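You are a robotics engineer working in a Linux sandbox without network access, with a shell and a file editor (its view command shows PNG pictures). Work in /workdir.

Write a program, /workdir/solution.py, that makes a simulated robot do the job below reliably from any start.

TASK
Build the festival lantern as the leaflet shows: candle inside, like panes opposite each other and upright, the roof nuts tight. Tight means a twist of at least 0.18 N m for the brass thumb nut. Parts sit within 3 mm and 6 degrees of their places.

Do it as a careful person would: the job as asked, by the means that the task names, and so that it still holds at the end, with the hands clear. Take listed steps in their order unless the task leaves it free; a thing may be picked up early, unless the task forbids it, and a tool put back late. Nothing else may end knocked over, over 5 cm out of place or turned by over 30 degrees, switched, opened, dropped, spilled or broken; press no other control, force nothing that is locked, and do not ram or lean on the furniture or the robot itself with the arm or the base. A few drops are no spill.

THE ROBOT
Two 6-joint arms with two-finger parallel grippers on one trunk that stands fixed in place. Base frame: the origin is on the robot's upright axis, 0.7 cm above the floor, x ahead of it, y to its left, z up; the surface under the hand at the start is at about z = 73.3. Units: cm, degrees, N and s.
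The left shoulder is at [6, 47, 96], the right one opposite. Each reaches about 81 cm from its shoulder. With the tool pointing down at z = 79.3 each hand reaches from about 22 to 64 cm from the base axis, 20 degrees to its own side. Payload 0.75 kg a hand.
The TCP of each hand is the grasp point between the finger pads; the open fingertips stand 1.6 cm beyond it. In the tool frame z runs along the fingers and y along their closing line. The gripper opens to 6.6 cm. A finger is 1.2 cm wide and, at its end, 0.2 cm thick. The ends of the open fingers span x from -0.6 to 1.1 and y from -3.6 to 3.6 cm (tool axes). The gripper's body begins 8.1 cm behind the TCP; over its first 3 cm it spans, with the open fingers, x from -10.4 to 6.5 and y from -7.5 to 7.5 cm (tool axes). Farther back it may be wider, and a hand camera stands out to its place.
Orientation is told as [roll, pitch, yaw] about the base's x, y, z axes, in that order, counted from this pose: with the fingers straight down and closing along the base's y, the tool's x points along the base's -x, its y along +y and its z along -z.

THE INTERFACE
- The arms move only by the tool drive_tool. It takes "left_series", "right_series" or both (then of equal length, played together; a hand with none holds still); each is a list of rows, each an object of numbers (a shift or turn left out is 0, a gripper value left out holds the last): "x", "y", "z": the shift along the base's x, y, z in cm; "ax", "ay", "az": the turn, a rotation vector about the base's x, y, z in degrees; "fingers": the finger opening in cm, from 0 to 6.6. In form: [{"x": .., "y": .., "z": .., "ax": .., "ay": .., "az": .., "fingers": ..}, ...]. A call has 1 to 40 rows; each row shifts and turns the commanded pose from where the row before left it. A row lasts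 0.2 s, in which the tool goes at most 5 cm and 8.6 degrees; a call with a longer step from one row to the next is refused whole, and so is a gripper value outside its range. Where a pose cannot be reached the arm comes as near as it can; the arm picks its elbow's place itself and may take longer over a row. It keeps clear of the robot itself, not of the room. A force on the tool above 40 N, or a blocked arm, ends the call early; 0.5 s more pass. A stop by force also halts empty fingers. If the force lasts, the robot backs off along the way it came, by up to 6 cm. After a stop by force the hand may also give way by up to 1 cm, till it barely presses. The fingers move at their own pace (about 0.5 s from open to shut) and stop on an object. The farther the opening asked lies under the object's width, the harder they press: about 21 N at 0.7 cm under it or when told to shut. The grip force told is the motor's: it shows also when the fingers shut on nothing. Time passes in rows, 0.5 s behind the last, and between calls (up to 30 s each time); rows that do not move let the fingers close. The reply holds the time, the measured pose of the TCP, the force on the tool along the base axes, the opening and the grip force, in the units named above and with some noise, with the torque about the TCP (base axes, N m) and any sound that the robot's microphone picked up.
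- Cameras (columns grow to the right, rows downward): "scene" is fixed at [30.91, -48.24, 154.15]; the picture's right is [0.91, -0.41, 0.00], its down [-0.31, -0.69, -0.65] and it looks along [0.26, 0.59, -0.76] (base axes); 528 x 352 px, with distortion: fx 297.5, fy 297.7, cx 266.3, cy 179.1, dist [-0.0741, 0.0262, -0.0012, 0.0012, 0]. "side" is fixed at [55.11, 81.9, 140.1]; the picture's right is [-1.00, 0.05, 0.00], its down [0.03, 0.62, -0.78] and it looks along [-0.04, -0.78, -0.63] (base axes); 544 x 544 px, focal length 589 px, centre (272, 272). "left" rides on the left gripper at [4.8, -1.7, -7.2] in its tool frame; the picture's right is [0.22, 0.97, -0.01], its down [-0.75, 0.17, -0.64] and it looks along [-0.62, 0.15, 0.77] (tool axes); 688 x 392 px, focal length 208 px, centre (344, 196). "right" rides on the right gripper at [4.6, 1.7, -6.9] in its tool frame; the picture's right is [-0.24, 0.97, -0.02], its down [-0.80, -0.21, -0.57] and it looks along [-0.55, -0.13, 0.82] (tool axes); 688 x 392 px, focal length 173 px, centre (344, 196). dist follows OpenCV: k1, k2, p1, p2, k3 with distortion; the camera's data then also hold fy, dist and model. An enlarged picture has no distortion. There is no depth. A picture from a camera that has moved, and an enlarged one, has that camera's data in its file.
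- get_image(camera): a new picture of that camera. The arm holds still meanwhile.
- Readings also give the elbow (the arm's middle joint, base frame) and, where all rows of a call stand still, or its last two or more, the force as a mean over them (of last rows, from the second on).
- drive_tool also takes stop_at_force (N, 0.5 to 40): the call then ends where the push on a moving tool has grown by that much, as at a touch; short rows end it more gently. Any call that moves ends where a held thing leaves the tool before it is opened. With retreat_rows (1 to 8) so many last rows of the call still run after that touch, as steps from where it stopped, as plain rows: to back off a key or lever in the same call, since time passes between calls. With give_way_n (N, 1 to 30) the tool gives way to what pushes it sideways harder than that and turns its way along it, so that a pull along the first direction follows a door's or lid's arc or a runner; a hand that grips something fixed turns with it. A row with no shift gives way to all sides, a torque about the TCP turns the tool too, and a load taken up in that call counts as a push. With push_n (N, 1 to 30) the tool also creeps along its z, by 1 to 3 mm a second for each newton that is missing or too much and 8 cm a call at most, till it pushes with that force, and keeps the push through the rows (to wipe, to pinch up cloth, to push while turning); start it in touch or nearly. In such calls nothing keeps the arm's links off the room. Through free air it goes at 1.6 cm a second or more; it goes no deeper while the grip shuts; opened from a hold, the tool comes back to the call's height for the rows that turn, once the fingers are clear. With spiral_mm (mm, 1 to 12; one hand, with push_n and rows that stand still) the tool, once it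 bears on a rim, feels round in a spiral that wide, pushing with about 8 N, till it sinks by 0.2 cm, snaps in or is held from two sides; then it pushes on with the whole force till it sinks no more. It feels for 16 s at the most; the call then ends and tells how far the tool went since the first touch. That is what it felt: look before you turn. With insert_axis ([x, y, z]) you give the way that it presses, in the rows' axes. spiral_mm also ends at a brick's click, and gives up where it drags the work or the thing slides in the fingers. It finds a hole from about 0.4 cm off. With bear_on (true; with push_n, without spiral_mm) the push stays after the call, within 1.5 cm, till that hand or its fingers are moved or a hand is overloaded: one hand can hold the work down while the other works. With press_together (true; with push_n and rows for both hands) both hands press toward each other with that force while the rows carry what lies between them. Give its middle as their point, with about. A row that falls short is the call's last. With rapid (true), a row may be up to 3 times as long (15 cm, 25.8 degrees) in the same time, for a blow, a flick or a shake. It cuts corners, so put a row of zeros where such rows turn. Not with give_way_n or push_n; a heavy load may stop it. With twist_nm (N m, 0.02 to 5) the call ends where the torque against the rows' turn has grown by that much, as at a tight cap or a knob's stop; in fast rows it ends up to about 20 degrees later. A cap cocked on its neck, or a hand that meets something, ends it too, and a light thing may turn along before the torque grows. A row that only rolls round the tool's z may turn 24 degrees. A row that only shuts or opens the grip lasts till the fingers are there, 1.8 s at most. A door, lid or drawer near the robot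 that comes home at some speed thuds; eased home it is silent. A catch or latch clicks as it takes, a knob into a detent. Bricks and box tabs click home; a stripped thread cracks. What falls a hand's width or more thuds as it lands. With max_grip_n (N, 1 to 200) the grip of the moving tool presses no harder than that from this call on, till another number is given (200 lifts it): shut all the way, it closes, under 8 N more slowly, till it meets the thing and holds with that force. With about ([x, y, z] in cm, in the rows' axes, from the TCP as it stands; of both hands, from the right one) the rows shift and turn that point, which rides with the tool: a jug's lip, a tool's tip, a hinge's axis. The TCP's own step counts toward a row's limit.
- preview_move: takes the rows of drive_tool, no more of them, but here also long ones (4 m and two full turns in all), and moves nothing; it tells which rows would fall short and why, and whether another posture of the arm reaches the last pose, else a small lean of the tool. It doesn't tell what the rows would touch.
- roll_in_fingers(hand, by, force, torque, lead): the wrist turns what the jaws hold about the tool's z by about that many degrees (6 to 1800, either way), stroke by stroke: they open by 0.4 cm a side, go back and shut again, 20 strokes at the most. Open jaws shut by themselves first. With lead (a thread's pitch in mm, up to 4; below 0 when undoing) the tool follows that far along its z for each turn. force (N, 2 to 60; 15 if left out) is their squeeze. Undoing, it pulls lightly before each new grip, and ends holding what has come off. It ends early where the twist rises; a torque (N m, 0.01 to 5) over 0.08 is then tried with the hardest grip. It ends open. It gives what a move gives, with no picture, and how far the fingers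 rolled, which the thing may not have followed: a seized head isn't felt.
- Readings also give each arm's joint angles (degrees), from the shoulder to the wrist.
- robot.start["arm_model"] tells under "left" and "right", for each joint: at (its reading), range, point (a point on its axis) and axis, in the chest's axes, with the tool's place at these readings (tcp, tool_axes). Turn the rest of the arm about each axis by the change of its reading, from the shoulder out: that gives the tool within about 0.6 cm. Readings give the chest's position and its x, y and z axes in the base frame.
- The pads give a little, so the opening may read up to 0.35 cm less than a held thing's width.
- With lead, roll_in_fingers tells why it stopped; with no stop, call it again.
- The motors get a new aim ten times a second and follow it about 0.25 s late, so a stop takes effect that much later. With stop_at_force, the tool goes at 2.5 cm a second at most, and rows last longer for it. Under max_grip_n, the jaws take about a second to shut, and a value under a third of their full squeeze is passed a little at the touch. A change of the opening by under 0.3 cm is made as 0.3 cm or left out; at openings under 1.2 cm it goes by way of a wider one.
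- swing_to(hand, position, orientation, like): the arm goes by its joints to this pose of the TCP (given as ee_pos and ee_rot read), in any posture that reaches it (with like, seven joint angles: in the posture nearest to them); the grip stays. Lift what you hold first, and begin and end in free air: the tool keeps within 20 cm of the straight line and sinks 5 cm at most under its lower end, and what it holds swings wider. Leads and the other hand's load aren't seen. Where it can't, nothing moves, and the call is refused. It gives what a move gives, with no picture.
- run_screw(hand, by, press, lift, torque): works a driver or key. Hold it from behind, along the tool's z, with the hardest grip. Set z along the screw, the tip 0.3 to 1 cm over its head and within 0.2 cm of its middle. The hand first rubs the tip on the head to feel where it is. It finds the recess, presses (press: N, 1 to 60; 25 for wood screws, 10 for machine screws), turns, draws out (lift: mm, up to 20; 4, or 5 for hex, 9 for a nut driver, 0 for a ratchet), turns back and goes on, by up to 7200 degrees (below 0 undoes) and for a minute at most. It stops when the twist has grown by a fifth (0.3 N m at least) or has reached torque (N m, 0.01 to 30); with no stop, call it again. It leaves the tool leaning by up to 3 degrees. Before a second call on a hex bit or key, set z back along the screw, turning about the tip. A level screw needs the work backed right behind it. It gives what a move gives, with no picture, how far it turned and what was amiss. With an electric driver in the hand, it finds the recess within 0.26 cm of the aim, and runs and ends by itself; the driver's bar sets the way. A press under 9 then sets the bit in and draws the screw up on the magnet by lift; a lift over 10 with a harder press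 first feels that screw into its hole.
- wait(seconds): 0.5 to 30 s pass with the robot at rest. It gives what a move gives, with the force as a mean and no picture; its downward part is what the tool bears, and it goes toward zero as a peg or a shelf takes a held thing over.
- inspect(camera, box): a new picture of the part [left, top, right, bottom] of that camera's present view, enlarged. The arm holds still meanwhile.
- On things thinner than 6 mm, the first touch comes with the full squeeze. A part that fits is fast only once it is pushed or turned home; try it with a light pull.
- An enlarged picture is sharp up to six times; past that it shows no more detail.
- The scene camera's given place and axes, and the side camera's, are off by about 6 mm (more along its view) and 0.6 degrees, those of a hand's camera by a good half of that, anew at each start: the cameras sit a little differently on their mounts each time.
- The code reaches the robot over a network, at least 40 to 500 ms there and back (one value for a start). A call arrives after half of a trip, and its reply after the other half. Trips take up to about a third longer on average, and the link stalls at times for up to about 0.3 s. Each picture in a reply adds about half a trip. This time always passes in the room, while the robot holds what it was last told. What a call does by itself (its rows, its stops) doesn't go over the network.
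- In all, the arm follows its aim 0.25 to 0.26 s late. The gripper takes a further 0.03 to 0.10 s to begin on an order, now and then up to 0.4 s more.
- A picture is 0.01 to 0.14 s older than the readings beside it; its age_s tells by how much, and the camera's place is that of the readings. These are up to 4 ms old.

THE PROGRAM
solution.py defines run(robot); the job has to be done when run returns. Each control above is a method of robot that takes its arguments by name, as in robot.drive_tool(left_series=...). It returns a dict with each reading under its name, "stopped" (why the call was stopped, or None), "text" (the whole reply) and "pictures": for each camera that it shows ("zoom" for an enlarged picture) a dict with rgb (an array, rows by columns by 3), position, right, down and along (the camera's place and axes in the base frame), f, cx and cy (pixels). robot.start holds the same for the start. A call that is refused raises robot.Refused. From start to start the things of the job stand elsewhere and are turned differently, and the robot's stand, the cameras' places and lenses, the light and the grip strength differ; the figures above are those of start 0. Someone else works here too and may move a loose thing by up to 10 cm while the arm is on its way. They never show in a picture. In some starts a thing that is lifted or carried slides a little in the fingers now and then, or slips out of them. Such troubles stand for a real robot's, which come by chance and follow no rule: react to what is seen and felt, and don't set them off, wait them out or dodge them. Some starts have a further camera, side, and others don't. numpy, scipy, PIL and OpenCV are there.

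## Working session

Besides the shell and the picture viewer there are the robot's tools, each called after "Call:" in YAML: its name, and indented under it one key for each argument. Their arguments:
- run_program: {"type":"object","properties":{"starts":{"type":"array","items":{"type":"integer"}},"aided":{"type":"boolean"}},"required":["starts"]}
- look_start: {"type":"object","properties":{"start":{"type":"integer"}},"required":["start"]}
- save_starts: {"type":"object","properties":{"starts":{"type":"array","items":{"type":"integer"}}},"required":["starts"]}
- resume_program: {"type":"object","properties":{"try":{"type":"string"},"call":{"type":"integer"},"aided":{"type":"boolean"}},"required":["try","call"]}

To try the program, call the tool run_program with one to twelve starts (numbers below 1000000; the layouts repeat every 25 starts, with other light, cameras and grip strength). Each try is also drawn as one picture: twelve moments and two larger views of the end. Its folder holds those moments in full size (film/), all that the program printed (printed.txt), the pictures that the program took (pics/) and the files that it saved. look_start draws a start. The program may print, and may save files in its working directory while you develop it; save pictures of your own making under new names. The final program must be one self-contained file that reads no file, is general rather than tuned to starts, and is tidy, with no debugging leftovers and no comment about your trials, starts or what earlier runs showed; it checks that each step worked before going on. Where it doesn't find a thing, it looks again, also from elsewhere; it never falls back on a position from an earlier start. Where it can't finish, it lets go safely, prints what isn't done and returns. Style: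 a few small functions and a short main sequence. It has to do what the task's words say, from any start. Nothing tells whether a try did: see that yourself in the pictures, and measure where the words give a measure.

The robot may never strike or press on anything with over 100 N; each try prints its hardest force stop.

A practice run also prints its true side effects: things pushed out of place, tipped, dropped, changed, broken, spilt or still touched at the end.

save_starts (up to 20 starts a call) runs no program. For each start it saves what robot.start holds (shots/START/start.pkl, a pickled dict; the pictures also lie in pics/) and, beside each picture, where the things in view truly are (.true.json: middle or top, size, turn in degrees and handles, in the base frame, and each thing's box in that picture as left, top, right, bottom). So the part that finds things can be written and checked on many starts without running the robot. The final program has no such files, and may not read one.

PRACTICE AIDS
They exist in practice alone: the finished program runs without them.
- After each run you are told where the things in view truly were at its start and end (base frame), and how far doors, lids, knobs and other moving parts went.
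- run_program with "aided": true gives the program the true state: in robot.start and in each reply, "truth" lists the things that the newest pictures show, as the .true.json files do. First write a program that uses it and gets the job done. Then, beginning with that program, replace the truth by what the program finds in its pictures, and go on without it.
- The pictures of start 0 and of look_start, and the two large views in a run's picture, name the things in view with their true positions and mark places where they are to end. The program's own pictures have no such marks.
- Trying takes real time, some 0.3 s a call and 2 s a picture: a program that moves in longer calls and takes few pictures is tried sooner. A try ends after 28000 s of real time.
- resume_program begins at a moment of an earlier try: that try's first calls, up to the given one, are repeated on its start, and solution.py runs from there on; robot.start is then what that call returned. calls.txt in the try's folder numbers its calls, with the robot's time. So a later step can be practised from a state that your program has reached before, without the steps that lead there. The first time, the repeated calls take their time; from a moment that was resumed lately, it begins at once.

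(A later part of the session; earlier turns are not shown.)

```bash
cd /workdir && cat src/g_bench.py src/h_plan.py
```

```text
# ---------------------------------------------------------------- the bench

@dataclass
class Kind:
    """How a kind of part is handled: the grasp's height and width, and how deep the part sinks into its seat."""

    shape: Shape
    grasp: float
    width: float
    entry: float


KINDS = {"base": Kind(BASE, 8.5, 0.8, 0), "candle": Kind(CANDLE, 4.9, 3.76, 0.9), "post": Kind(POST, 10, 2.2, 13),
         "red pane": Kind(PANE, 9.7, 0.4, POST_HEIGHT), "yellow pane": Kind(PANE, 9.7, 0.4, POST_HEIGHT),
         "roof": Kind(ROOF, 4.7, 2.24, 1.5), "nut": Kind(NUT, 0.95, 2.44, 0.35)}


class Bench:
    """The arms, and what is known of the things on the table."""

    def __init__(self, robot):
        self.arms = [Arm(robot, "left"), Arm(robot, "right")]
        self.lantern = self.board = None
        self.loose, self.surveys = [], 0

    def other(self, arm):
        return self.arms[arm is self.arms[0]]

    @property
    def parts(self):
        return [part for part in (self.lantern, self.board, *self.loose) if part]

    @property
    def ceiling(self):
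        """A height at which a hand or its load clears everything."""
        return self.lantern.corners[:, 2].max() + 3.5 if self.lantern else 0

    def obstacles(self, *apart_from):
        return np.concatenate([part.points for part in self.parts if part not in apart_from])

    def seat(self, place):
        """The pose of a place on the lantern."""
        return self.lantern.pose @ upright(place[:3, 3] * self.lantern.scale, yaw_of(place))

    def park(self, arm):
        arm.stand(PARK, self.ceiling)

    def survey(self):
        """Pictures of the whole table from the empty hands, each time from other places."""
        shift = np.array([-3, 3, 1, 8, -6, 0]) * np.sin(self.surveys * np.array([1, 2, 1, 4, 1, 0]))
        self.surveys += 1
        views = []
        for arm in self.arms:
            self.park(arm)
        for arm in (arm for arm in self.arms if not arm.load):
            for station in STATIONS:
                arm.stand(station + shift, self.ceiling)
                views.append(arm.look())
        return views

    def take_stock(self):
        """Finds the lantern and the loose parts anew."""
        views = self.survey()
        if self.lantern:
            found = find(self.lantern, views, [self.table], [self.lantern.scale])
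        else:
            calibrate(self.arms, views)
            found = find(Part("base", BASE, pose()), views, np.arange(72.2, 76, 0.4), np.arange(0.895, 1.12, 0.035))
        if not found:
            raise Failure("the base is not to be seen")
        self.lantern, = found
        self.table, scale = self.lantern.pose[2, 3], self.lantern.scale
        self.loose = [arm.load for arm in self.arms if arm.load]
        for name, most in (("candle", 1), ("post", 4), ("yellow pane", 4), ("roof", 1), ("nut", 4)):
            shape = KINDS[name].shape
            feet = self.table + np.arange(-0.33, 1.5 if shape in (POST, PANE) else 0.5, 0.33)
            for part in find(Part(name, shape, pose()), views, feet, [scale], most, found):
                self.loose.append(replace(part, name="red pane") if shape is PANE and is_red(part, views) else part)
        self.board = self.board or board_under(self.loose)
        self.clutter = sum(np.abs(fft.ifft2(level_edges(views, self.table + z))) for z in (0.5, 1.5, 3))
        DEBUG("stock", scale, [(p.name, p.pose[:3, 3].round(1).tolist()) for p in self.parts])


def board_under(parts):
    """The board, whose rails hold the panes in a row beside the posts."""
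    panes, posts = ([part for part in parts if part.shape is shape] for shape in (PANE, POST))
    if len(panes) < 4 or not posts:
        raise Failure("not all of the panes and posts are to be seen")
    yaw = yaw_of(panes[0].pose)
    yaw += np.median([wrapped(yaw_of(pane.pose) - yaw, 180) for pane in panes])
    row = upright(np.mean([pane.pose[:3, 3] for pane in panes], 0), yaw)
    side, scale = np.sign(sum(carry(inverse(row), post.pose[:3, 3])[0] for post in posts)), panes[0].scale
    return Part("board", BOARD, row @ pose((4.5 * side * scale, 0, -1.3)), scale)


# ---------------------------------------------------------------- planning

STATION = np.array([30, 4])  # where both hands reach all over the lantern
LEANS = sorted(range(-40, 51, 5), key=abs)


def opening_for(part):
    return max(2.9, KINDS[part.name].width * part.scale + 1.8)


def hand_for(part):
    left, right = finger_poses(opening_for(part))
    return WRIST.joined(FINGER, left).joined(FINGER, right)


def effort(bench, arm, hand, obstacles, tool, lift=0.0, tipping=0):
    """How awkward a pose of the tool is; infinite if it is blocked or, also when lifted, out of reach."""
    eased = arm.eased(tool, tipping)
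    if eased is None or arm.eased(raised(tool, lift), tipping + 1) is None:
        return np.inf
    near = obstacles[length(obstacles - tool[:3, 3]) < 20]
    room = min(hand.clearance(eased, near), 2 * (carry(eased, hand.corners)[:, 2].min() - bench.table))
    if room < 0.1:
        return np.inf
    strain = np.abs(arm.posture(eased)) @ (0, 0, 0, 0.1, 0, 0.03)
    return strain + 4 * length(step_between(tool, eased)[3:]) + 60 * max(0, 0.8 - room)


def plan_carry(bench, arm, part, target, entry):
    """The easiest way for an arm to take a part to a target: its cost, the grasp and the part's turn there."""
    hand, obstacles = hand_for(part), bench.obstacles()
    turns = [pose(turn=(0, 0, yaw)) for yaw in range(0, 360, part.shape.period or 15)]
    tipping = 30 if part.shape is PANE else 0
    best = (np.inf, None, None)
    for lean, heading in itertools.product(LEANS, range(0, 90 if part.shape is ROOF else 1, 15)):
        if abs(lean) > best[0]:
            break
        grasp = hand_pose((0, 0, KINDS[part.name].grasp * part.scale), heading, lean) @ inverse(PAD)
        picks = [effort(bench, arm, hand, obstacles, part.pose @ turn @ grasp, 2, tipping) for turn in turns]
        if abs(lean) + min(picks) < best[0]:
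            puts = [effort(bench, arm, hand, obstacles, target @ turn @ grasp, entry + 2) for turn in turns]
            if (cost := abs(lean) + min(picks) + min(puts)) < best[0]:
                best = (cost, turns[np.argmin(picks)] @ grasp, turns[np.argmin(puts)] @ turns[np.argmin(picks)].T)
    return best


def choose(bench, options, entry=0.0):
    """The easiest of the options (arm, part, target), with its grasp and the part's turn at the target."""
    plans = [(*plan_carry(bench, *option, entry), *option) for option in options]
    cost, grasp, turn, arm, part, target = min(plans, key=lambda plan: plan[0])
    if cost == np.inf:
        raise OutOfReach(f"no hand can take the {part.name} there")
    DEBUG("plan", part.name, arm.side, part.spot, "cost", cost, "lean", 180 - tilt_of(grasp), arm.posture(part.pose @ grasp), arm.posture(target @ turn @ grasp))
    return arm, part, target, grasp, turn


def free_spot(bench, arm, part, keep_off):
    """A bare place on the table, well within the arm's reach and away from the given points."""
    spots = np.array(list(itertools.product(range(27, 50), range(-50, 51))))
    busy = ndimage.maximum_filter(ndimage.gaussian_filter(bench.clutter, 4), 25)
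    cost = (length(spots - (31, 26 * arm.sign)) + 60 * busy[tuple(((spots - MAP_CORNER) / CELL).astype(int).T)]
            + 10 * np.maximum(0, part.shape.radius + 5 - KDTree(bench.obstacles(part)[:, :2]).query(spots)[0])
            + 10 * np.maximum(0, part.shape.radius + 21 - KDTree(keep_off).query(spots)[0]))
    return upright((*spots[cost.argmin()], bench.table))


def trail(base, rod, goal, bend):
    """The poses that the base takes when one of its rods is drawn along a curve toward a goal for the base."""
    middle, first = base.spot @ [1, 1j], carry(base.placed, (*rod, 0))[:2] @ [1, 1j]
    reach, goal = abs(first - middle), goal @ [1, 1j]
    bulge = (middle + goal) / 2 + (goal - middle) * (0.6 * abs(bend) + 1j * bend)
    last = goal + reach * np.exp(1j * np.angle(goal - (middle + 2 * bulge) / 3))
    share = np.linspace(0, 1, 25)
    way = (1 - share) ** 2 * first + 2 * share * (1 - share) * bulge + share ** 2 * last
    headings = [np.angle(first - middle)]
    for step in np.diff(way):
        headings.append(headings[-1] + (step * np.exp(-1j * headings[-1])).imag / (2 * reach))
    middles, yaws = way - reach * np.exp(1j * np.array(headings)), np.degrees(headings - headings[0])
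    return [upright((at.real, at.imag, base.pose[2, 3]), yaw_of(base.pose) + yaw) for at, yaw in zip(middles, yaws)]


def room_along(way, scale, points):
    """How far the points lie from the base's plate in each pose of its way."""
    return np.array([np.abs(carry(inverse(at), points)[:, :2]).max(1).min() for at in way]) - 7.8 * scale


def walls_effort(bench, station):
    """How awkward the worst of the panes' places is for the hand by the board, with the base at a station."""
    arm = min(bench.arms, key=lambda arm: length(arm.chain.shoulder[:2] - bench.board.spot))
    top = np.array([0, 5.5, FLOOR + POST_HEIGHT + KINDS["red pane"].grasp]) * bench.lantern.scale + (0, 0.7, 2)
    return max(next((abs(lean) for lean, heading in itertools.product(LEANS, (0, 180)) if arm.eased(
        station @ pose(turn=(0, 0, side)) @ hand_pose(top, heading, lean) @ inverse(PAD), 0) is not None), 200)
               for side in range(0, 360, 90))


def plan_drag(bench):
    """How to draw the base to the station: the arm, its grasp on a rod, the base's way and the nuts that lie in it."""
    base, nuts = bench.lantern, [part for part in bench.loose if part.shape is NUT]
    fixed, hand, ways = bench.obstacles(base, *nuts), hand_for(base), []
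    low = fixed[fixed[:, 2] < bench.table + 2.5]
    for rod in sorted(RODS, key=lambda rod: length(carry(base.placed, (*rod, 0))[:2] - STATION))[:2]:
        for *shift, bend in itertools.product((-2, 0), range(-10, 3, 2), np.linspace(-0.7, 0.7, 15)):
            way = trail(base, rod, STATION + shift, bend)
            room, end = room_along(way, base.scale, low), way[-1][:2, 3]
            blocking = [nut for nut in nuts
                        if room_along(way[::2], base.scale, nut.points)[1:].min() < 1.5 or length(nut.spot - end) < 19]
            squeeze = np.minimum(2, room[0] + np.arange(len(way)) * 0.2) - room
            cost = (2 * length(end - STATION) + 30 * max(0, STATION[0] - 2 - end[0]) + 30 * squeeze.max(initial=0)
                    + 4 * len(blocking) + abs(wrapped(yaw_of(way[-1]) - yaw_of(way[0]))) / 10 + 5 * abs(bend))
            ways.append((cost, rod, way, blocking))
    best = (np.inf,)
    for cost, rod, way, blocking in sorted(ways, key=lambda option: option[0]):
        if cost > best[0]:
            break
        cost += walls_effort(bench, way[-1])
        for lean, heading, arm in itertools.product(range(5, 51, 5), range(0, 360, 90), bench.arms):
            grasp = hand_pose(np.r_[rod, KINDS["base"].grasp] * base.scale, heading, lean) @ inverse(PAD)
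            total = cost + lean / 3
            for at in way[::3]:
                if total < best[0]:
                    total += effort(bench, arm, hand, np.r_[fixed, replace(base, pose=at).points], at @ grasp) / 20
            if total < best[0]:
                best = (total, arm, grasp, way, blocking)
    if best[0] == np.inf:
        raise OutOfReach("no hand can draw the base near")
    DEBUG("drag", best[0], best[1].side, "lean", 180 - tilt_of(best[2]), base.spot, yaw_of(base.pose), best[3][-1][:2, 3], yaw_of(best[3][-1]), len(best[4]), room_along(best[3], base.scale, low).min(), walls_effort(bench, best[3][-1]))
    return best[1:]
```

```bash
cd /workdir && cat src/i_work.py dev/debug.py dev/build.sh
```

```text
# ---------------------------------------------------------------- handling

# How far a part may be from where it is thought to be: shift (3), turn (3) and scale.
STANDING, RESTING = (0.6, 0.6, 0.35, 0.3, 0.3, 3, 0), (0.2, 0.2, 0.15, 0.2, 0.2, 1, 0)
CARRIED, PINCHED = (0.3, 0.3, 1.3, 4, 4, 2, 0), (0.3, 0.3, 0.5, 2, 2, 0, 0)
THREAD, PITCH, TIGHT = 0.55, 0.1, 0.32


def measure(bench, part, views, spread, least):
    """Brings a part's pose up to date; it must show at least the given share of its edges."""
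    found, agreement = fit(part, views, spread, bench.parts)
    DEBUG("  measure", part.name, "%.2f" % agreement, step_between(pose(), inverse(part.pose) @ found.pose), found.pose[:3, 3])
    if agreement < least:
        raise Failure(f"the {part.name} is not where it was")
    part.pose = found.pose


def watch(bench, arm, *details, spread=STANDING):
    """Measures the lantern from two sides; gives these views and enlarged ones of the details (sets of points)."""
    lantern, views = bench.lantern, []
    middle = np.r_[lantern.spot, bench.table + 13]
    posts = [hand_pose(middle, arm.bearing(middle) + turn * arm.sign, 22) @ pose(-carry(arm.seat, (0, 0, 34)))
             for turn in (10, -54)]
    posts.sort(key=lambda post: length((post - arm.tool)[:3, 3]))
    for post, ceiling in zip(posts, (bench.ceiling, 0)):
        if length((post - arm.tool)[:3, 3]) > 2:
            arm.travel(post, ceiling, OPEN)
        views += [arm.look(points) for points in (lantern.corners, *details)]
    lantern.pose = upright(lantern.pose[:3, 3], yaw_of(lantern.pose))
    measure(bench, lantern, views, spread, 0.3)
    return views


def sink(arm, goal, start):
    """Lowers the tool from `start` above the goal in small steps till it bears; gives how far above that is."""
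    arm.move(raised(goal, start + 0.25))
    free_push = arm.push
    arm.move(raised(goal, start))
    free_push, height = (free_push + arm.push) / 2, start
    while height > -0.4:
        height -= np.clip(min(0.22 + (start - height) / 4, 0.6 * height), 0.3, 1.2)
        arm.move(raised(goal, height), pace=0.25, free=False)
        above = ((arm.tool - goal) @ arm.hold)[2, 3]
        DEBUG("   down", height, ((arm.tool - goal) @ arm.hold)[:3, 3], arm.push - free_push)
        if arm.push - free_push > 4 or above > height + 0.55:
            break
    return above


def grip(arm, part):
    arm.set_fingers(0)
    DEBUG("  grip", part.name, arm.gap, KINDS[part.name].width * part.scale)
    if not -0.25 < arm.gap - KINDS[part.name].width * part.scale < 0.4:
        arm.set_fingers(opening_for(part))
        raise Failure(f"the fingers missed the {part.name}")


def take(bench, arm, part, grasp):
    """Closes in on a part from above, looking at it on the way, and grips it."""
    spread = np.multiply(STANDING, (1, 1, 1, 9 if part.shape is PANE else 1, 1, part.shape.period > 0, 1))
    bench.park(bench.other(arm))
    arm.travel(raised(part.pose @ grasp, 8), bench.ceiling, OPEN)
    measure(bench, part, [arm.look(part.corners)], spread, 0.4)
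    arm.move(raised(part.pose @ grasp, 3.2), pace=0.6, fingers=opening_for(part))
    measure(bench, part, [arm.look(part.corners)], spread / 2, 0.35)
    for height in (2, 1.2, 0.5, 0):
        arm.move(raised(part.pose @ grasp, height))
        if arm.push > 12:
            raise Failure(f"the fingers met something above the {part.name}")
    DEBUG("  at grasp", step_between(part.pose @ grasp @ PAD, arm.tool @ PAD), arm.push)
    grip(arm, part)


def pick_up(bench, arm, part, grasp):
    take(bench, arm, part, grasp)
    cant = np.degrees(np.cross(arm.tool[:3, 1], (part.pose @ grasp)[:3, 1]))
    arm.load, arm.hold = part, PAD @ inverse(nudged(arm.tool @ PAD, np.r_[0, 0, 0, cant])) @ part.pose
    arm.hold[1, 3] = 0
    part.pivot = pose((inverse(arm.hold) @ PAD)[:3, 3])
    arm.move(raised(arm.tool, 3), pace=0.5)


def let_go(arm, part):
    arm.set_fingers(opening_for(part))
    arm.load, arm.hold = None, PAD
    arm.move(raised(arm.tool, 4), pace=0.6)


def set_down(bench, arm, target):
    """Stands the load on the table."""
    part, goal = arm.load, target @ inverse(arm.hold)
    arm.travel(raised(goal, 3), bench.ceiling)
    sink(arm, goal, 1.5)
    let_go(arm, part)
    part.pose = target


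def set_aside(bench, part, keep_off):
    """Moves a part to a free spot from which it is easy to take."""
    options = [(arm, part, free_spot(bench, arm, part, keep_off)) for arm in bench.arms]
    arm, part, target, grasp, turn = choose(bench, options)
    pick_up(bench, arm, part, grasp)
    set_down(bench, arm, target @ turn)


def sight(bench, arm, place):
    """Measures the load and the lantern together; gives the tool's pose that would put the load at the place."""
    part = arm.load
    part.pose = arm.tool @ arm.hold
    if part.shape is NUT:
        watch(bench, bench.other(arm))
        views = [arm.look(), arm.look(carry(bench.seat(place), part.shape.corners * 2.5))]
        measure(bench, bench.lantern, views, RESTING, 0.3)
        measure(bench, part, views, PINCHED, 0.3)
    else:
        views = watch(bench, bench.other(arm), np.r_[part.corners, part.corners - (0, 0, 4)])
        measure(bench, part, views, np.multiply(CARRIED, (1, 1, 1, 1, 1, part.shape.period > 0, 1)), 0.3)
    arm.hold = inverse(arm.tool) @ part.pose
    DEBUG("  seen", step_between(bench.seat(place), part.pose))
    return bench.seat(place) @ inverse(arm.hold)


def insert(bench, arm, place):
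    """Lowers the load into a place on the lantern, sighting anew whenever it does not go in."""
    part = arm.load
    entry, goal = KINDS[part.name].entry * part.scale, bench.seat(place) @ inverse(arm.hold)
    arm.travel(raised(goal, entry + 3), bench.ceiling)
    for attempt in range(8):
        arm.move(raised(goal, entry + 1.6))
        arm.move(raised(goal, entry + 1.1))
        goal = sight(bench, arm, place)
        dither = pose(0.12 * (attempt > 1) * np.array([np.cos(2.4 * attempt), np.sin(2.4 * attempt), 0]))
        if sink(arm, dither @ goal, entry + 0.3) < min(0.35, 0.55 * entry):
            return let_go(arm, part)
    raise Failure(f"the {part.name} does not go in")


def seated(bench, arm, name, place):
    """Whether the arm's camera finds a part of this name sitting at a place of the lantern."""
    part = Part(name, KINDS[name].shape, bench.seat(place), bench.lantern.scale)
    views = watch(bench, arm, part.corners)
    found, agreement = fit(replace(part, pose=bench.seat(place)), views, (0.15, 0.15, 0.5, 0.5, 0.5, 2, 0), bench.parts)
    DEBUG("  seated", name, agreement, step_between(bench.seat(place), found.pose))
    return True


# ---------------------------------------------------------------- the steps of the job

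def draw_near(bench):
    """Slides the base by one of its rods to where both hands reach all over it."""
    base = bench.lantern
    arm, grasp, way, blocking = plan_drag(bench)
    for nut in blocking:
        set_aside(bench, nut, [at[:2, 3] for at in way])
    take(bench, arm, base, grasp)
    offset = step_between(way[0], base.pose)
    arm.follow([arm.posture(nudged(at, offset) @ grasp) for at in way[1:]], pace=0.5, free=False)
    let_go(arm, base)
    base.pose, places = nudged(way[-1], offset), []
    for eye in (arm, bench.other(arm)):
        watch(bench, eye, spread=(1.8, 1.8, 0.4, 0.3, 0.3, 10, 0))
        places.append(base.pose[:3, 3])
    arm.correct(arm.errors + np.r_[np.zeros(12), places[1] - places[0]])


def mount(bench, name, place):
    """Puts a part of the given name into a place on the lantern."""
    parts = [part for part in bench.loose if part.name == name]
    if not parts:
        raise Failure(f"no {name} is to be seen")
    options, entry = list(itertools.product(bench.arms, parts, [bench.seat(place)])), KINDS[name].entry * parts[0].scale
    try:
        arm, part, _, grasp, turn = choose(bench, options, entry)
    except OutOfReach:
        set_aside(bench, parts[0], [bench.lantern.spot])
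        arm, part, _, grasp, turn = choose(bench, options, entry)
    pick_up(bench, arm, part, grasp)
    insert(bench, arm, place @ turn)
    bench.loose.remove(part)
    if not seated(bench, bench.other(arm), name, place):
        raise Failure(f"the {name} does not sit in its place")
    if name != "nut":
        bench.lantern.shape = bench.lantern.shape.joined(part.shape, place)


def turn_hand(arm, middle, start, end, **how):
    """Turns the upright hand about the middle of its pads."""
    headings = arm.bearing(middle) + np.linspace(start, end, int(abs(end - start) / 5) + 2)[1:]
    arm.follow([arm.posture(hand_pose(middle, heading) @ inverse(PAD)) for heading in headings], **how)


def screw_down(bench, place):
    """Turns the nut that sits on a stud, stroke by stroke, till it is tight."""
    nut = Part("nut", NUT, bench.seat(raised(place, THREAD)), bench.lantern.scale)
    arm = min(bench.arms, key=lambda arm: length(arm.chain.shoulder[:2] - nut.spot))
    nut.pose = upright(nut.pose[:3, 3], arm.bearing(nut.spot))
    take(bench, arm, nut, hand_pose((0, 0, KINDS["nut"].grasp * nut.scale), 0) @ inverse(PAD))
    middle, heading = carry(nut.placed, (0, 0, KINDS["nut"].grasp)), 0
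    lowest = middle[2] - THREAD * nut.scale + 0.1
    for _ in range(11):
        while heading > -160:
            step = min(32 if arm.twist < 0.12 else 5, heading + 160)
            turn_hand(arm, middle, heading, heading - step, pace=3, free=False)
            heading -= step
            if arm.twist > 0.1: DEBUG("   twist", _, heading, arm.twist, arm.gap, arm.push)
            if arm.twist >= TIGHT:
                let_go(arm, nut)
                if not seated(bench, bench.other(arm), "nut", place):
                    raise Failure("a nut is stuck above the roof")
                bench.lantern.shape = bench.lantern.shape.joined(NUT, place)
                return
        DEBUG("   stroke", (arm.tool @ PAD)[:3, 3] - middle, arm.push)
        arm.set_fingers(opening_for(nut))
        middle[2], heading = max(lowest, middle[2] - PITCH * 320 / 360), 160
        turn_hand(arm, middle + (0, 0, 0.4), -160, heading)
        turn_hand(arm, middle, heading, heading)
        grip(arm, nut)
    raise Failure("a nut does not come tight")


def leaflet():
    """The leaflet's parts in their order, each with its place on the base."""
    walls = [pose(turn=(0, 0, yaw)) @ pose((0, 5.5, FLOOR)) for yaw in (0, 180, 90, 270)]
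    return [("candle", pose((0, 0, FLOOR))), *[("post", pose((*rod, FLOOR))) for rod in RODS],
            *zip(("red pane", "red pane", "yellow pane", "yellow pane"), walls),
            ("roof", pose((0, 0, FLOOR + POST_HEIGHT))),
            *[("nut", pose((*rod, FLOOR + POST_HEIGHT + EAVES))) for rod in RODS]]


def run(robot):
    bench = Bench(robot)
    try:
        bench.take_stock()
        draw_near(bench)
        for name, place in leaflet():
            CHECKPOINT(bench, name)
            mount(bench, name, raised(place, THREAD) if name == "nut" else place)
            if name == "nut":
                screw_down(bench, place)
        for arm in bench.arms:
            bench.park(arm)
    except Failure as trouble:
        print(trouble)


import pickle, time, os, traceback
np.set_printoptions(suppress=True, precision=2, linewidth=200)
_LOG, _VIEWS, _FITS, _CHECK, _SHAPES = [], [], [], [], {}
def DEBUG(*a):
    _LOG.append(' '.join(('%.2f' % x if isinstance(x, float) else str(x)) for x in a))
_print = print
def print(*a):
    DEBUG('PRINT', *a); _print(*a)
def TRACE(arm, rows, options):
    r = arm.reply
    extra = [l for l in r['text'].split('\n') if not l.startswith(('time', 'left', 'right', 'chest'))]
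    _LOG.append('    %s t%.1f %s n%d %s lag%s gap %.2f %.0fN F%s %s %s %s' % ('!' if extra or r['stopped'] else '.', r['time'], arm.side[0], len(rows), arm.tool[:3, 3], arm.order - arm.sag - arm.angles, arm.gap, r[arm.side + '_finger_force'], r[arm.side + '_ft_force'], options or '', 'STOPPED ' + r['stopped'] if r['stopped'] else '', extra or ''))
_vi = View.__init__
def _v(self, arm, picture):
    _vi(self, arm, picture); self.n = len(_VIEWS); _LOG.append('    . view %d %s f=%.0f' % (self.n, arm.side, self.focal))
    _VIEWS.append(dict(arm=arm.side, gap=self.gap, rgb=cv2.imencode('.png', self.rgb)[1], focal=self.focal, centre=self.centre, angles=self.angles, size=self.size, n=self.n, camera=self.camera)); _ARMS[arm.side] = arm
View.__init__ = _v
_ARMS = {}
def arm_state(a):
    return copy.deepcopy({k: v for k, v in a.__dict__.items() if k not in ('robot', 'chain', 'load')} | dict(chain=a.chain.__dict__))
def dump(**more):
    open('debug.txt', 'w').write('\n'.join(_LOG) + '\n')
    pickle.dump(dict(fits=_FITS, arms={h: arm_state(a) for h, a in _ARMS.items()}, views=_VIEWS, **more), open('dump.pkl', 'wb'))
    pickle.dump(_CHECK, open('check.pkl', 'wb'))
_fit = fit
def _pd(p): return dict(p.__dict__, shape=p.shape.__dict__)
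def fit(part, views, spread, others=(), *a, **k):
    new, score = _fit(part, views, spread, others, *a, **k)
    for v in views: _VIEWS[v.n]['camera'] = v.camera
    _FITS.append((_pd(part), [v.n for v in views], spread, [_pd(o) for o in others if o is not part], _pd(new), score))
    _LOG.append('    . fit %d' % (len(_FITS) - 1))
    return new, score
def CHECKPOINT(bench, name):
    t = max(a.reply['time'] for a in bench.arms); DEBUG('== step', len(_CHECK), name, 't', t, 'real', int(time.time() - _T0))
    _CHECK.append(dict(t=t, arms=[arm_state(a) for a in bench.arms], parts=[_pd(p) for p in bench.parts], table=getattr(bench, 'table', 0), clutter=getattr(bench, 'clutter', 0)))
_run = run
def run(robot):
    global _T0
    _T0 = time.time()
    try: _run(robot)
    except Exception: print(traceback.format_exc()[-900:])
    finally: DEBUG('real', int(time.time() - _T0)); dump()
#!/bin/bash
cd /workdir; cat src/*.py dev/debug.py "$@" > solution.py && python3 -m py_compile solution.py && echo built
```

```bash
cd /workdir && cat src/c_calib.py src/d_shapes.py src/e_fit.py src/f_find.py; cat dev/load.py dev/showfit.py
```

```text
# ---------------------------------------------------------------- calibration

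# How far an arm's joint zeros (6), its camera's seat (shift 3, turn 3) and its place (3) may be off.
CALIBRATION_SPREAD = np.tile([0.8, 0.4, 0.6, 3, 2, 6, 0.35, 0.35, 0.4, 0.3, 0.3, 0.01, 0.4, 0.4, 0.4], 2)


def landmarks(view):
    """Rays through the distinctive spots of a picture, and what each spot looks like."""
    grey = cv2.cvtColor(view.rgb, cv2.COLOR_RGB2GRAY)
    grey = cv2.resize(cv2.convertScaleAbs(grey, alpha=130 / np.percentile(grey, 70)), None, fx=2, fy=2,
                      interpolation=cv2.INTER_CUBIC)
    spots, looks = cv2.SIFT_create(1500, contrastThreshold=0.015).detectAndCompute(grey, None)
    pixels = (np.array([spot.pt for spot in spots]) + 0.25) / 2
    rays = np.c_[(pixels - view.centre) / view.focal, np.ones(len(pixels))]
    free = ~behind_fingers(view, carry(view.camera, rays * 30))
    return unit(rays[free]), np.sqrt(looks / looks.sum(1, keepdims=True))[free]


def like_spots(first, second):
    """The index pairs of the spots that look clearly most alike in two pictures."""
    distance = 1 - first @ second.T
    best, runner_up = np.partition(distance, 1, axis=1)[:, :2].T
    a, b = np.arange(len(first)), distance.argmin(1)
    return np.c_[a, b][(best < 0.55 * runner_up) & (distance.argmin(0)[b] == a)]


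def calibrate(arms, views):
    """Finds the joints' zeros and the cameras' seats that make the rays of all pictures meet."""
    rays, looks = zip(*map(landmarks, views))
    counts = [len(bundle) for bundle in rays]
    rays, owner, first = np.concatenate(rays), np.repeat(range(len(views)), counts), np.cumsum([0, *counts])
    pairs = np.concatenate([like_spots(looks[i], looks[j]) + first[[i, j]]
                            for i, j in itertools.combinations(range(len(views)), 2)])

    def lines(x, spots):
        for arm, errors in zip(arms, x.reshape(2, -1)):
            arm.correct(errors)
        for view in views:
            view.camera = view.arm.camera(view.angles)
        cameras = np.array([view.camera for view in views])[owner[spots]]
        return cameras[:, :3, 3], np.einsum("nij,nj->ni", cameras[:, :3, :3], rays[spots])

    def pair_misses(x):
        (eye_a, a), (eye_b, b) = lines(x, pairs[:, 0]), lines(x, pairs[:, 1])
        plane_a, plane_b = np.cross(eye_a - eye_b, a), np.cross(eye_a - eye_b, b)
        return np.degrees((plane_a * b).sum(1) / length(np.c_[plane_a, plane_b]))

    def meeting(x):
        eyes, ways = lines(x, spots)
        across = np.eye(3) - ways[:, None] * ways[:, :, None]
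        points = np.linalg.solve((members @ across.reshape(-1, 9)).reshape(-1, 3, 3) + 1e-9 * np.eye(3),
                                 (members @ np.einsum("nij,nj->ni", across, eyes))[..., None])[track, :, 0]
        return points, np.degrees(unit(points - eyes) - ways)

    x = np.zeros(len(CALIBRATION_SPREAD))
    for tolerance in np.geomspace(6, 0.1, 12):
        misses, jacobian = slopes(pair_misses, x)
        x = fit_step(x, misses, jacobian, 0.2 / (tolerance ** 2 + misses ** 2), CALIBRATION_SPREAD)
    for tolerance in (0.6, 0.4, 0.25, 0.15, 0.1, 0.1, 0.1, 0.1):
        spots, links = np.unique(pairs[np.abs(pair_misses(x)) < 0.25], return_inverse=True)
        graph = sparse.coo_array((np.ones(len(links)), links.T), shape=(len(spots),) * 2)
        track = sparse.csgraph.connected_components(graph, directed=False)[1]
        members = sparse.csr_array((np.ones(len(track)), (track, range(len(track)))))
        misses, jacobian = slopes(lambda x: meeting(x)[1].ravel(), x)
        worst = ndimage.maximum(length(misses.reshape(-1, 3)), track, track)
        weights = (tolerance / (tolerance ** 2 + worst ** 2 / 4)) ** 2
        x = fit_step(x, misses, jacobian, np.repeat(weights, 3), CALIBRATION_SPREAD)
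    DEBUG("calib", len(pairs), len(spots), (worst < 0.3).mean(), np.bincount(np.bincount(track[worst < 0.3]))[2:8], "\n", x.reshape(2, 15))


# ---------------------------------------------------------------- shapes

def box(x, y=None):
    return np.array([(1, -1), (1, 1), (-1, 1), (-1, -1)]) * (x, x if y is None else y)


def disc(radius, sides=24, phase=0.0):
    angles = (np.arange(sides) + phase) * 2 * np.pi / sides
    return radius * np.c_[np.cos(angles), np.sin(angles)]


class Solid:
    """A body spanned by outlines at rising heights.

    Its `edges` are rows of: point, direction, the normals of the two faces that meet there.
    Its `planes` bound its convex hull; a hollow one is a bore, which hides nothing.
    """

    def __init__(self, *levels, at=(0, 0), hollow=False, spacing=0.4):
        rings = np.array([np.c_[outline + np.array(at), np.full(len(outline), z)] for outline, z in levels])
        rings = rings[:, ::-1] if hollow else rings
        ahead = np.roll(rings, -1, 1)
        sides = unit(np.cross(ahead[:-1] - rings[:-1], rings[1:] - rings[:-1]))
        up = np.broadcast_to([0.0, 0, 1], sides[:1].shape)
        faces = np.concatenate([-up, sides, up])
        across = np.stack([rings, ahead, faces[:-1], faces[1:]], 2).reshape(-1, 4, 3)
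        along = np.stack([rings[:-1], rings[1:], np.roll(sides, 1, 1), sides], 2).reshape(-1, 4, 3)
        edges = []
        for a, b, first, second in across[-len(rings[0]):] if hollow else np.concatenate([across, along]):
            count = max(1, round(length(b - a) / spacing))
            edges += [(a + (b - a) * (k + 0.5) / count, unit(b - a), first, second) for k in range(count)]
        self.edges, self.corners = np.array(edges), rings.reshape(-1, 3)
        self.planes = None if hollow else np.unique(ConvexHull(self.corners).equations.round(5), axis=0)


class Shape:
    """Solids that look the same after a turn by `period` (0 if round) and have a telling rim at the height `rim`."""

    def __init__(self, *solids, rim=0.0, period=0):
        self.rim, self.period = rim, period
        self.edges = np.concatenate([solid.edges for solid in solids])
        self.corners = np.concatenate([solid.corners for solid in solids])
        self.hulls = [solid.planes for solid in solids if solid.planes is not None]
        self.height, self.radius = self.corners[:, 2].max(), length(self.corners[:, :2]).max()

    def joined(self, other, at):
        """This shape with another one built on at the given pose."""
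        both, edges = copy.copy(self), other.edges @ at[:3, :3].T
        edges[:, 0] += at[:3, 3]
        both.edges, both.corners = np.r_[self.edges, edges], np.r_[self.corners, carry(at, other.corners)]
        both.hulls = self.hulls + [planes @ inverse(at) for planes in other.hulls]
        return both

    def clearance(self, placed, points):
        """About how far the nearest of the points lies outside this shape, so placed."""
        local = carry(inverse(placed), points).T
        return min((planes[:, :3] @ local + planes[:, 3:]).max(0).min(initial=99) for planes in self.hulls)

    def hides(self, placed, eye, points, margin=-0.03):
        """Which points this shape, so placed, hides from the eye."""
        eye, points = carry(inverse(placed), eye), carry(inverse(placed), points)
        hidden = np.zeros(len(points), bool)
        for planes in self.hulls:
            rates = planes[:, :3] @ (points - eye).T + 1e-9
            crossings = (margin - planes @ np.r_[eye, 1])[:, None] / rates
            hidden |= np.where(rates < 0, crossings, 0).max(0) < np.where(rates > 0, crossings, 1).min(0)
        return hidden


# The parts at their usual size; the lantern's scale is measured.
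RODS, FLOOR, POST_HEIGHT, EAVES = box(5.5), 2.2, 11.5, 0.6
GROOVED = np.concatenate([np.array([(1.1, -1.1), (1.1, -0.25), (0.7, -0.25), (0.7, 0.25), (1.1, 0.25)])
                          @ pose(turn=(0, 0, -angle))[:2, :2] for angle in range(0, 360, 90)])
BASE = Shape(Solid((box(7.8), 0), (box(7.8), 1.1), (box(7.2), FLOOR)),
             Solid((disc(2.42), FLOOR), (disc(2.42), 3.1)), Solid((disc(2.12), FLOOR), (disc(2.12), 3.1), hollow=True),
             *[Solid((box(0.4), FLOOR), (box(0.4), 12.85), (box(0.27), 13.5), at=rod) for rod in RODS],
             *[Solid((disc(0.3, 12), 13.5), (disc(0.3, 12), 15.05), (disc(0.21, 12), 15.2), at=rod, spacing=0.15)
               for rod in RODS], rim=FLOOR, period=90)
POST = Shape(Solid((GROOVED, 0), (GROOVED, POST_HEIGHT), spacing=0.2),
             Solid((box(0.43), 0), (box(0.43), POST_HEIGHT), hollow=True, spacing=0.2), rim=POST_HEIGHT, period=90)
PANE = Shape(Solid((box(4.72, 0.2), 0), (box(4.72, 0.2), 11.4), spacing=0.2), rim=11.4, period=180)
CANDLE = Shape(Solid((disc(1.88, 32), 0), (disc(1.88, 32), 5.5)),
               Solid((disc(0.3, 12), 5.5), (disc(0.43, 12), 6.2), (disc(0.08, 12), 7.3)), rim=5.5)
ROOF = Shape(Solid((box(7.8), 0), (box(7.8), EAVES)),
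             *[Solid((disc(0.37, 12), 0), (disc(0.37, 12), EAVES), at=rod, hollow=True) for rod in RODS],
             Solid((disc(4.1, 8, 0.5), EAVES), (disc(4.1, 8, 0.5), 0.87)),
             Solid((disc(1.12), 3.85), (disc(1.12), 5.45), (disc(0.98), 5.75), (disc(0.6), 5.95), (disc(0.1), 6)),
             rim=EAVES, period=90)
NUT = Shape(Solid((disc(1.22, 32), 0), (disc(1.22, 32), 1.2), (disc(0.6, 32), 1.72), (disc(0.1, 32), 1.85)), rim=1.2)
FINGER = Shape(Solid((box(1.87, 0.9) + (0, 1.35), -3.4), (box(0.5, 0.05) + (0.37, 0.05), 1.55)),
               Solid((box(3.5, 2.5) + (-1, 3), -9), (box(2.65, 1.1) + (0.15, 1.65), -5), (box(2.3, 1) + (0.3, 1.45), -3.8)))
BOARD = Shape(Solid((box(11.5, 12), 0), (box(11.5, 12), 1)))
WRIST = Shape(Solid((box(9, 8) - (2, 0), -20), (box(9, 8) - (2, 0), -8)),
              Solid((box(2.5, 4.3) + (5, 0), -8), (box(2.5, 4.3) + (5, 0), -5.3)))


# ---------------------------------------------------------------- fitting shapes to pictures

@dataclass(eq=False)
class Part:
    """A thing of the job; its pose is that of the middle of its foot."""

    name: str
    shape: Shape
    pose: np.ndarray
    scale: float = 1.0
    pivot: np.ndarray = field(default_factory=pose)

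    @property
    def placed(self):
        return self.pose * [self.scale, self.scale, self.scale, 1]

    def changed(self, step):
        """Shifted, turned and grown by the seven numbers of the step, which count in the pivot's axes."""
        change = self.pivot @ pose(step[:3], step[3:6]) @ inverse(self.pivot)
        return replace(self, pose=self.pose @ change, scale=self.scale + step[6])

    @property
    def corners(self):
        return carry(self.placed, self.shape.corners)

    @property
    def points(self):
        return carry(self.placed, self.shape.edges[::2, 0])

    @property
    def spot(self):
        return self.pose[:2, 3]


def finger_poses(gap):
    return [np.diag([1, side, 1, 1]) @ pose((0, gap / 2, 0)) for side in (1, -1)]


def behind_fingers(view, points):
    return np.any([FINGER.hides(view.tool @ finger, view.camera[:3, 3], points, 0.1)
                   for finger in finger_poses(view.gap)], axis=0)


class Outline:
    """The edges of a part that one view can show, and how they move in its picture with a step of the part."""

    def __init__(self, part, view, others, most):
        eye, chance = view.camera[:3, 3], np.random.default_rng(0)
        point, direction, first, second = part.shape.edges.transpose(1, 0, 2)
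        sight = unit(carry(inverse(part.placed), eye) - point)
        facing = np.sort([(first * sight).sum(1), (second * sight).sum(1)], axis=0)
        seen = (facing[1] > 0) & ((facing[0] < 0) | ((first * second).sum(1) < 0.75))
        world = carry(part.placed, point)
        seen &= view.shows(view.project(world)) & (length(np.cross(sight, direction)) > chance.random(len(seen)))
        seen[seen] = ~behind_fingers(view, world[seen])
        for other in [part, *others]:
            seen[seen] = ~other.shape.hides(other.placed, eye, world[seen])
        chosen = chance.permutation(np.flatnonzero(seen))[:most]
        self.view, self.pixel = view, length(world[chosen] - eye) / view.focal
        self.pixels, self.slopes = slopes(lambda step: view.project(carry(part.changed(step).placed, point[chosen])),
                                          np.zeros(7))
        ahead = view.project(carry(part.placed, (point + 0.01 * direction)[chosen]))
        self.normals = unit(ahead - self.pixels)[:, ::-1] * (1, -1)

    def match(self, steps, tolerance):
        """After each step, for each edge: the way to the picture's nearest like edge, its slopes, and how it fits."""
        pixels = self.pixels[:, None] + (self.slopes @ steps.T).transpose(0, 2, 1)
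        normals = np.broadcast_to(self.normals[:, None], pixels.shape)
        tree, marked = self.view.edges
        apart, nearest = tree.query(self.view.keyed(pixels, normals), eps=0.3)
        width = np.maximum(tolerance / self.pixel, 0.7)[:, None]
        across = ((tree.data[nearest, :2] - pixels) * normals).sum(2) / width
        loose = apart / (2 * width + self.view.focal / 250)
        rates = np.einsum("nk,nkj->nj", self.normals, self.slopes) / width
        return across, rates, marked[nearest] / (1 + across ** 2 + loose ** 4)


def polish(outlines, steps, centre, spread, tolerances):
    """Lets the steps lay the outlines on the pictures' edges; gives the best one and the share of edges it meets."""
    for tolerance in tolerances:
        across, rates, fits = map(np.concatenate, zip(*(outline.match(steps, tolerance) for outline in outlines)))
        best = np.argsort(-fits.sum(0))[:1 + len(steps) // 2]
        weighted = (0.3 * fits.T[best, None]) ** 2 * rates.T
        pull = weighted @ across.T[best, :, None] + ((centre - steps[best]) / spread ** 2)[..., None]
        steps = steps[best] + np.linalg.solve(weighted @ rates + np.diag(spread ** -2), pull)[..., 0]
    return steps[0], fits[:, best[0]].sum() / (len(fits) + 5)


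def fit(part, views, spread, others=(), tries=300):
    """The part as the views show it, within about `spread` of its present pose, and the share of its edges seen."""
    spread, centre = np.maximum(spread, 1e-4), np.zeros(7)
    others = [other for other in others if other is not part]
    for most, count, reach, tolerances in [(300, tries, 1, (0.3, 0.25, 0.2, 0.15, 0.1, 0.07, 0.05, 0.05)),
                                           (600, tries // 8, 0.4, (0.15, 0.1, 0.07, 0.05, 0.05)),
                                           (2000, 1, 0, (0.06, 0.04, 0.03, 0.03, 0.05))]:
        outlines = [Outline(part, view, others, most // len(views)) for view in views]
        steps = np.random.default_rng(0).uniform(-reach, reach, (count, 7)) * spread
        step, agreement = polish(outlines, steps * np.tanh(np.arange(count) / 5)[:, None], centre, spread, tolerances)
        part, centre = part.changed(step), centre - step
    return part, agreement


# ---------------------------------------------------------------- finding parts

CELL, MAP_CORNER, MAP_CELLS = 0.25, np.array([18, -64]), (256, 512)


def spectrum_of_strokes(points, directions, weights):
    """Draws short strokes on a map of the table, as doubled angles, and gives the map's Fourier transform."""
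    drawing = np.zeros(MAP_CELLS, np.complex64)
    cells = np.round(points / CELL).astype(int) % MAP_CELLS
    np.add.at(drawing, tuple(cells.T), weights * (unit(directions) @ [1, 1j]) ** 2)
    return fft.fft2(drawing)


def level_edges(views, z):
    """The edges of all views laid on the level z, where those that truly lie at that level add up."""
    strokes = []
    for view in views:
        tree, marked = view.edges
        pixels, angle = tree.data[:, :2], np.arctan2(tree.data[:, 3], tree.data[:, 2]) / 2
        points = view.lay(pixels, z)
        directions = view.lay(pixels + np.c_[-np.sin(angle), np.cos(angle)], z) - points
        mapped = np.all((points > MAP_CORNER) & ((points - MAP_CORNER) / CELL < MAP_CELLS), axis=1)
        strokes.append((points - MAP_CORNER, directions, mapped * marked * np.minimum(length(directions), 0.15)))
    return ndimage.fourier_gaussian(spectrum_of_strokes(*map(np.concatenate, zip(*strokes))), 0.7)


def likely_places(part, views, feet, scales, count):
    """The poses, with the foot at one of the given heights, in which the part's rim meets the most edges."""
    shape = part.shape
    rim = shape.edges[np.isclose(shape.edges[:, 0, 2], shape.rim)]
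    guesses, best, chosen = [], np.zeros(MAP_CELLS), np.zeros(MAP_CELLS, int)
    for foot, scale in itertools.product(feet, scales):
        edges = level_edges(views, foot + shape.rim * scale)
        for yaw in range(0, shape.period or 1, 3):
            points, directions = carry(pose(turn=(0, 0, yaw)), rim[:, :2])[..., :2].transpose(1, 0, 2)
            score = fft.ifft2(edges * spectrum_of_strokes(points * scale, directions, 1).conj()).real
            chosen[score > best], best = len(guesses), np.maximum(best, score)
            guesses.append((foot, scale, yaw))
    peaks = np.argwhere(best == ndimage.maximum_filter(best, 13))
    for cell in peaks[np.argsort(-best[tuple(peaks.T)])[:count]]:
        foot, scale, yaw = guesses[chosen[tuple(cell)]]
        yield replace(part, pose=upright((*(MAP_CORNER + cell * CELL), foot), yaw), scale=scale,
                      pivot=pose((0, 0, shape.rim)))


def best_views(part, views, count=8):
    """The views that show the most of a part from nearest."""
    def worth(view):
        corners = part.corners[::max(1, len(part.corners) // 20)]
        seen = view.shows(view.project(corners)) & ~behind_fingers(view, corners)
        return seen.mean() / length(corners - view.camera[:3, 3]).mean()
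    return sorted(views, key=worth)[-count:]


def find(part, views, feet, scales, most=1, others=()):
    """Up to so many standing parts of this kind that the views show clearly, apart from the others."""
    spread = (0.3, 0.3, 0.3, 2 if part.shape is PANE else 0.3, 0.3, 4, 0.02 * (len(scales) > 1))
    guesses = (guess for guess in likely_places(part, views, feet, scales, 60)
               if all(np.abs(carry(inverse(other.placed), guess.pose[:3, 3])[:2]).max() > 8 for other in others))
    fits = [fit(guess, best_views(guess, views), spread, others, 40) for guess in itertools.islice(guesses, 2 * most + 2)]
    DEBUG("find", part.name, np.array([a for _, a in fits]))
    found = []
    for guess, agreement in sorted(fits, key=lambda pair: -pair[1]):
        if agreement > 0.31 and all(length(guess.spot - other.spot) > part.shape.radius for other in found):
            found.append(guess)
    return found[:most]


def is_red(pane, views):
    """Whether the upper margin of a pane is red rather than yellow."""
    margin = carry(pane.placed, [(x, 0, 11.1) for x in range(-4, 5)])
    colours = []
    for view in best_views(pane, views):
        pixels = view.project(margin)
        column, row = pixels[view.shows(pixels) & ~behind_fingers(view, margin)].round().astype(int).T
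        colours += list(view.rgb[row, column] + 1.0)
    red, green, _ = np.transpose(colours)
    DEBUG("colour", np.median(green / red))
    return np.median(green / red) < 0.65
import sys,pickle,os;sys.path.insert(0,'/workdir/dev')
from tru import truth
import glob
for f in sorted(glob.glob('/workdir/src/*.py')): exec(compile(open(f).read(),f,'exec'))
np.set_printoptions(suppress=True,precision=2,linewidth=200)
DEBUG=print
def TRACE(*a): pass
def load(run):
    D=pickle.load(open(run+'/dump.pkl','rb'));arms={}
    for h,s in D['arms'].items():
        a=arms[h]=Arm.__new__(Arm);a.__dict__.update(s);a.chain=Chain.__new__(Chain);a.chain.__dict__.update(s['chain']);a.load=None
    views=[]
    for d in D['views']:
        v=View.__new__(View);v.__dict__.update(d);v.arm=arms[d['arm']];v.rgb=cv2.imdecode(d['rgb'],1);views.append(v)
    return arms,views,D
def tile(ims,cols,out='/tmp/s.png',k=1.0):
    ims=[cv2.resize(i,None,fx=k,fy=k,interpolation=cv2.INTER_AREA) for i in ims];ims+= [ims[0]*0]*(-len(ims)%cols)
    cv2.imwrite(out,np.vstack([np.hstack(ims[i:i+cols]) for i in range(0,len(ims),cols)])[...,::-1])
def lab(v,im=None):
    im=v.rgb.copy() if im is None else im;cv2.putText(im,str(v.n),(5,22),0,.8,(0,255,0),2);return im
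def draw(v,parts,k=1,edges=False,gain=1.0):
    im=cv2.resize(cv2.convertScaleAbs(v.rgb,alpha=gain),None,fx=k,fy=k,interpolation=cv2.INTER_CUBIC)
    if edges:
        for (x,y),m in zip(v.edges[0].data[:,:2],v.edges[1]): im[min(int((y+.5)*k),im.shape[0]-1),min(int((x+.5)*k),im.shape[1]-1)]=(0,255*m,255)
    for p in parts:
        o=Outline(p,v,[q for q in parts if q is not p],3000)
        if len(o.pixels):
          for (x,y),w in zip(o.pixels,o.match(np.zeros((1,7)),.06)[2][:,0]): cv2.circle(im,(int(((x+.5)*k-.5)*16),int(((y+.5)*k-.5)*16)),16,(0,255,0) if w>.4 else (255,0,255),-1,cv2.LINE_AA,4)
    return lab(v,im)
def tp(t): return upright(np.array(t['centre'])-[0,0,t['size'][2]/2],t['yaw'])
def loadc(run,s,flip=False):
    arms,V,D=load(run);E,X=pickle.load(open(f'/workdir/cal/{s}.pkl','rb'))
    for h,a in arms.items():
        if flip: a.chain=Chain(pickle.load(open(f'/workdir/shots/{s}/start.pkl','rb')),h)
        a.correct(E[h])
    for v in V:
        if flip and v.arm.side=='left': v.angles=v.angles*[-1,1,1,-1,1,-1]
        v.camera=v.arm.camera(v.angles)
    return arms,V,X
def unpd(d):
    sh=Shape.__new__(Shape);sh.__dict__.update(d['shape'])
    for S in (BASE,POST,PANE,CANDLE,ROOF,NUT):
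        if S.corners.shape==sh.corners.shape and np.allclose(S.corners,sh.corners,atol=.2): sh=S
    return Part(**dict(d,shape=sh))
def getfit(D,V,i):
    p,vs,sp,ot,new,sc=D['fits'][i];return unpd(p),[V[j] for j in vs],sp,[unpd(o) for o in ot],unpd(new),sc
def draw1(v,p,others,k=1.5,gain=1.5,edges=False):
    im=cv2.resize(cv2.convertScaleAbs(v.rgb,alpha=gain),None,fx=k,fy=k,interpolation=cv2.INTER_CUBIC)
    if edges:
        for (x,y),m in zip(v.edges[0].data[:,:2],v.edges[1]): im[min(int((y+.5)*k),im.shape[0]-1),min(int((x+.5)*k),im.shape[1]-1)]=(0,255*m,255)
    o=Outline(p,v,others,3000)
    if len(o.pixels):
        for (x,y),w in zip(o.pixels,o.match(np.zeros((1,7)),.06)[2][:,0]): cv2.circle(im,(int(((x+.5)*k-.5)*16),int(((y+.5)*k-.5)*16)),20,(0,255,0) if w>.4 else (255,0,255),-1,cv2.LINE_AA,4)
    return lab(v,cv2.resize(im,(int(688*k),int(392*k))))
exec(open('/workdir/dev/load.py').read())
import os;os.path.exists("/tmp/s.png") and os.remove("/tmp/s.png")
A,V,D=load('/workdir/runs/'+sys.argv[1]);ims=[]
for i in sys.argv[2:]:
    p,vs,sp,ot,new,sc=getfit(D,V,int(i));print(i,p.name,round(sc,2),[v.n for v in vs])
    ims+=[draw1(v,new,ot,float(os.environ.get('K',1)),edges='E' in os.environ) for v in vs[:4]]
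tile(ims,2)
```

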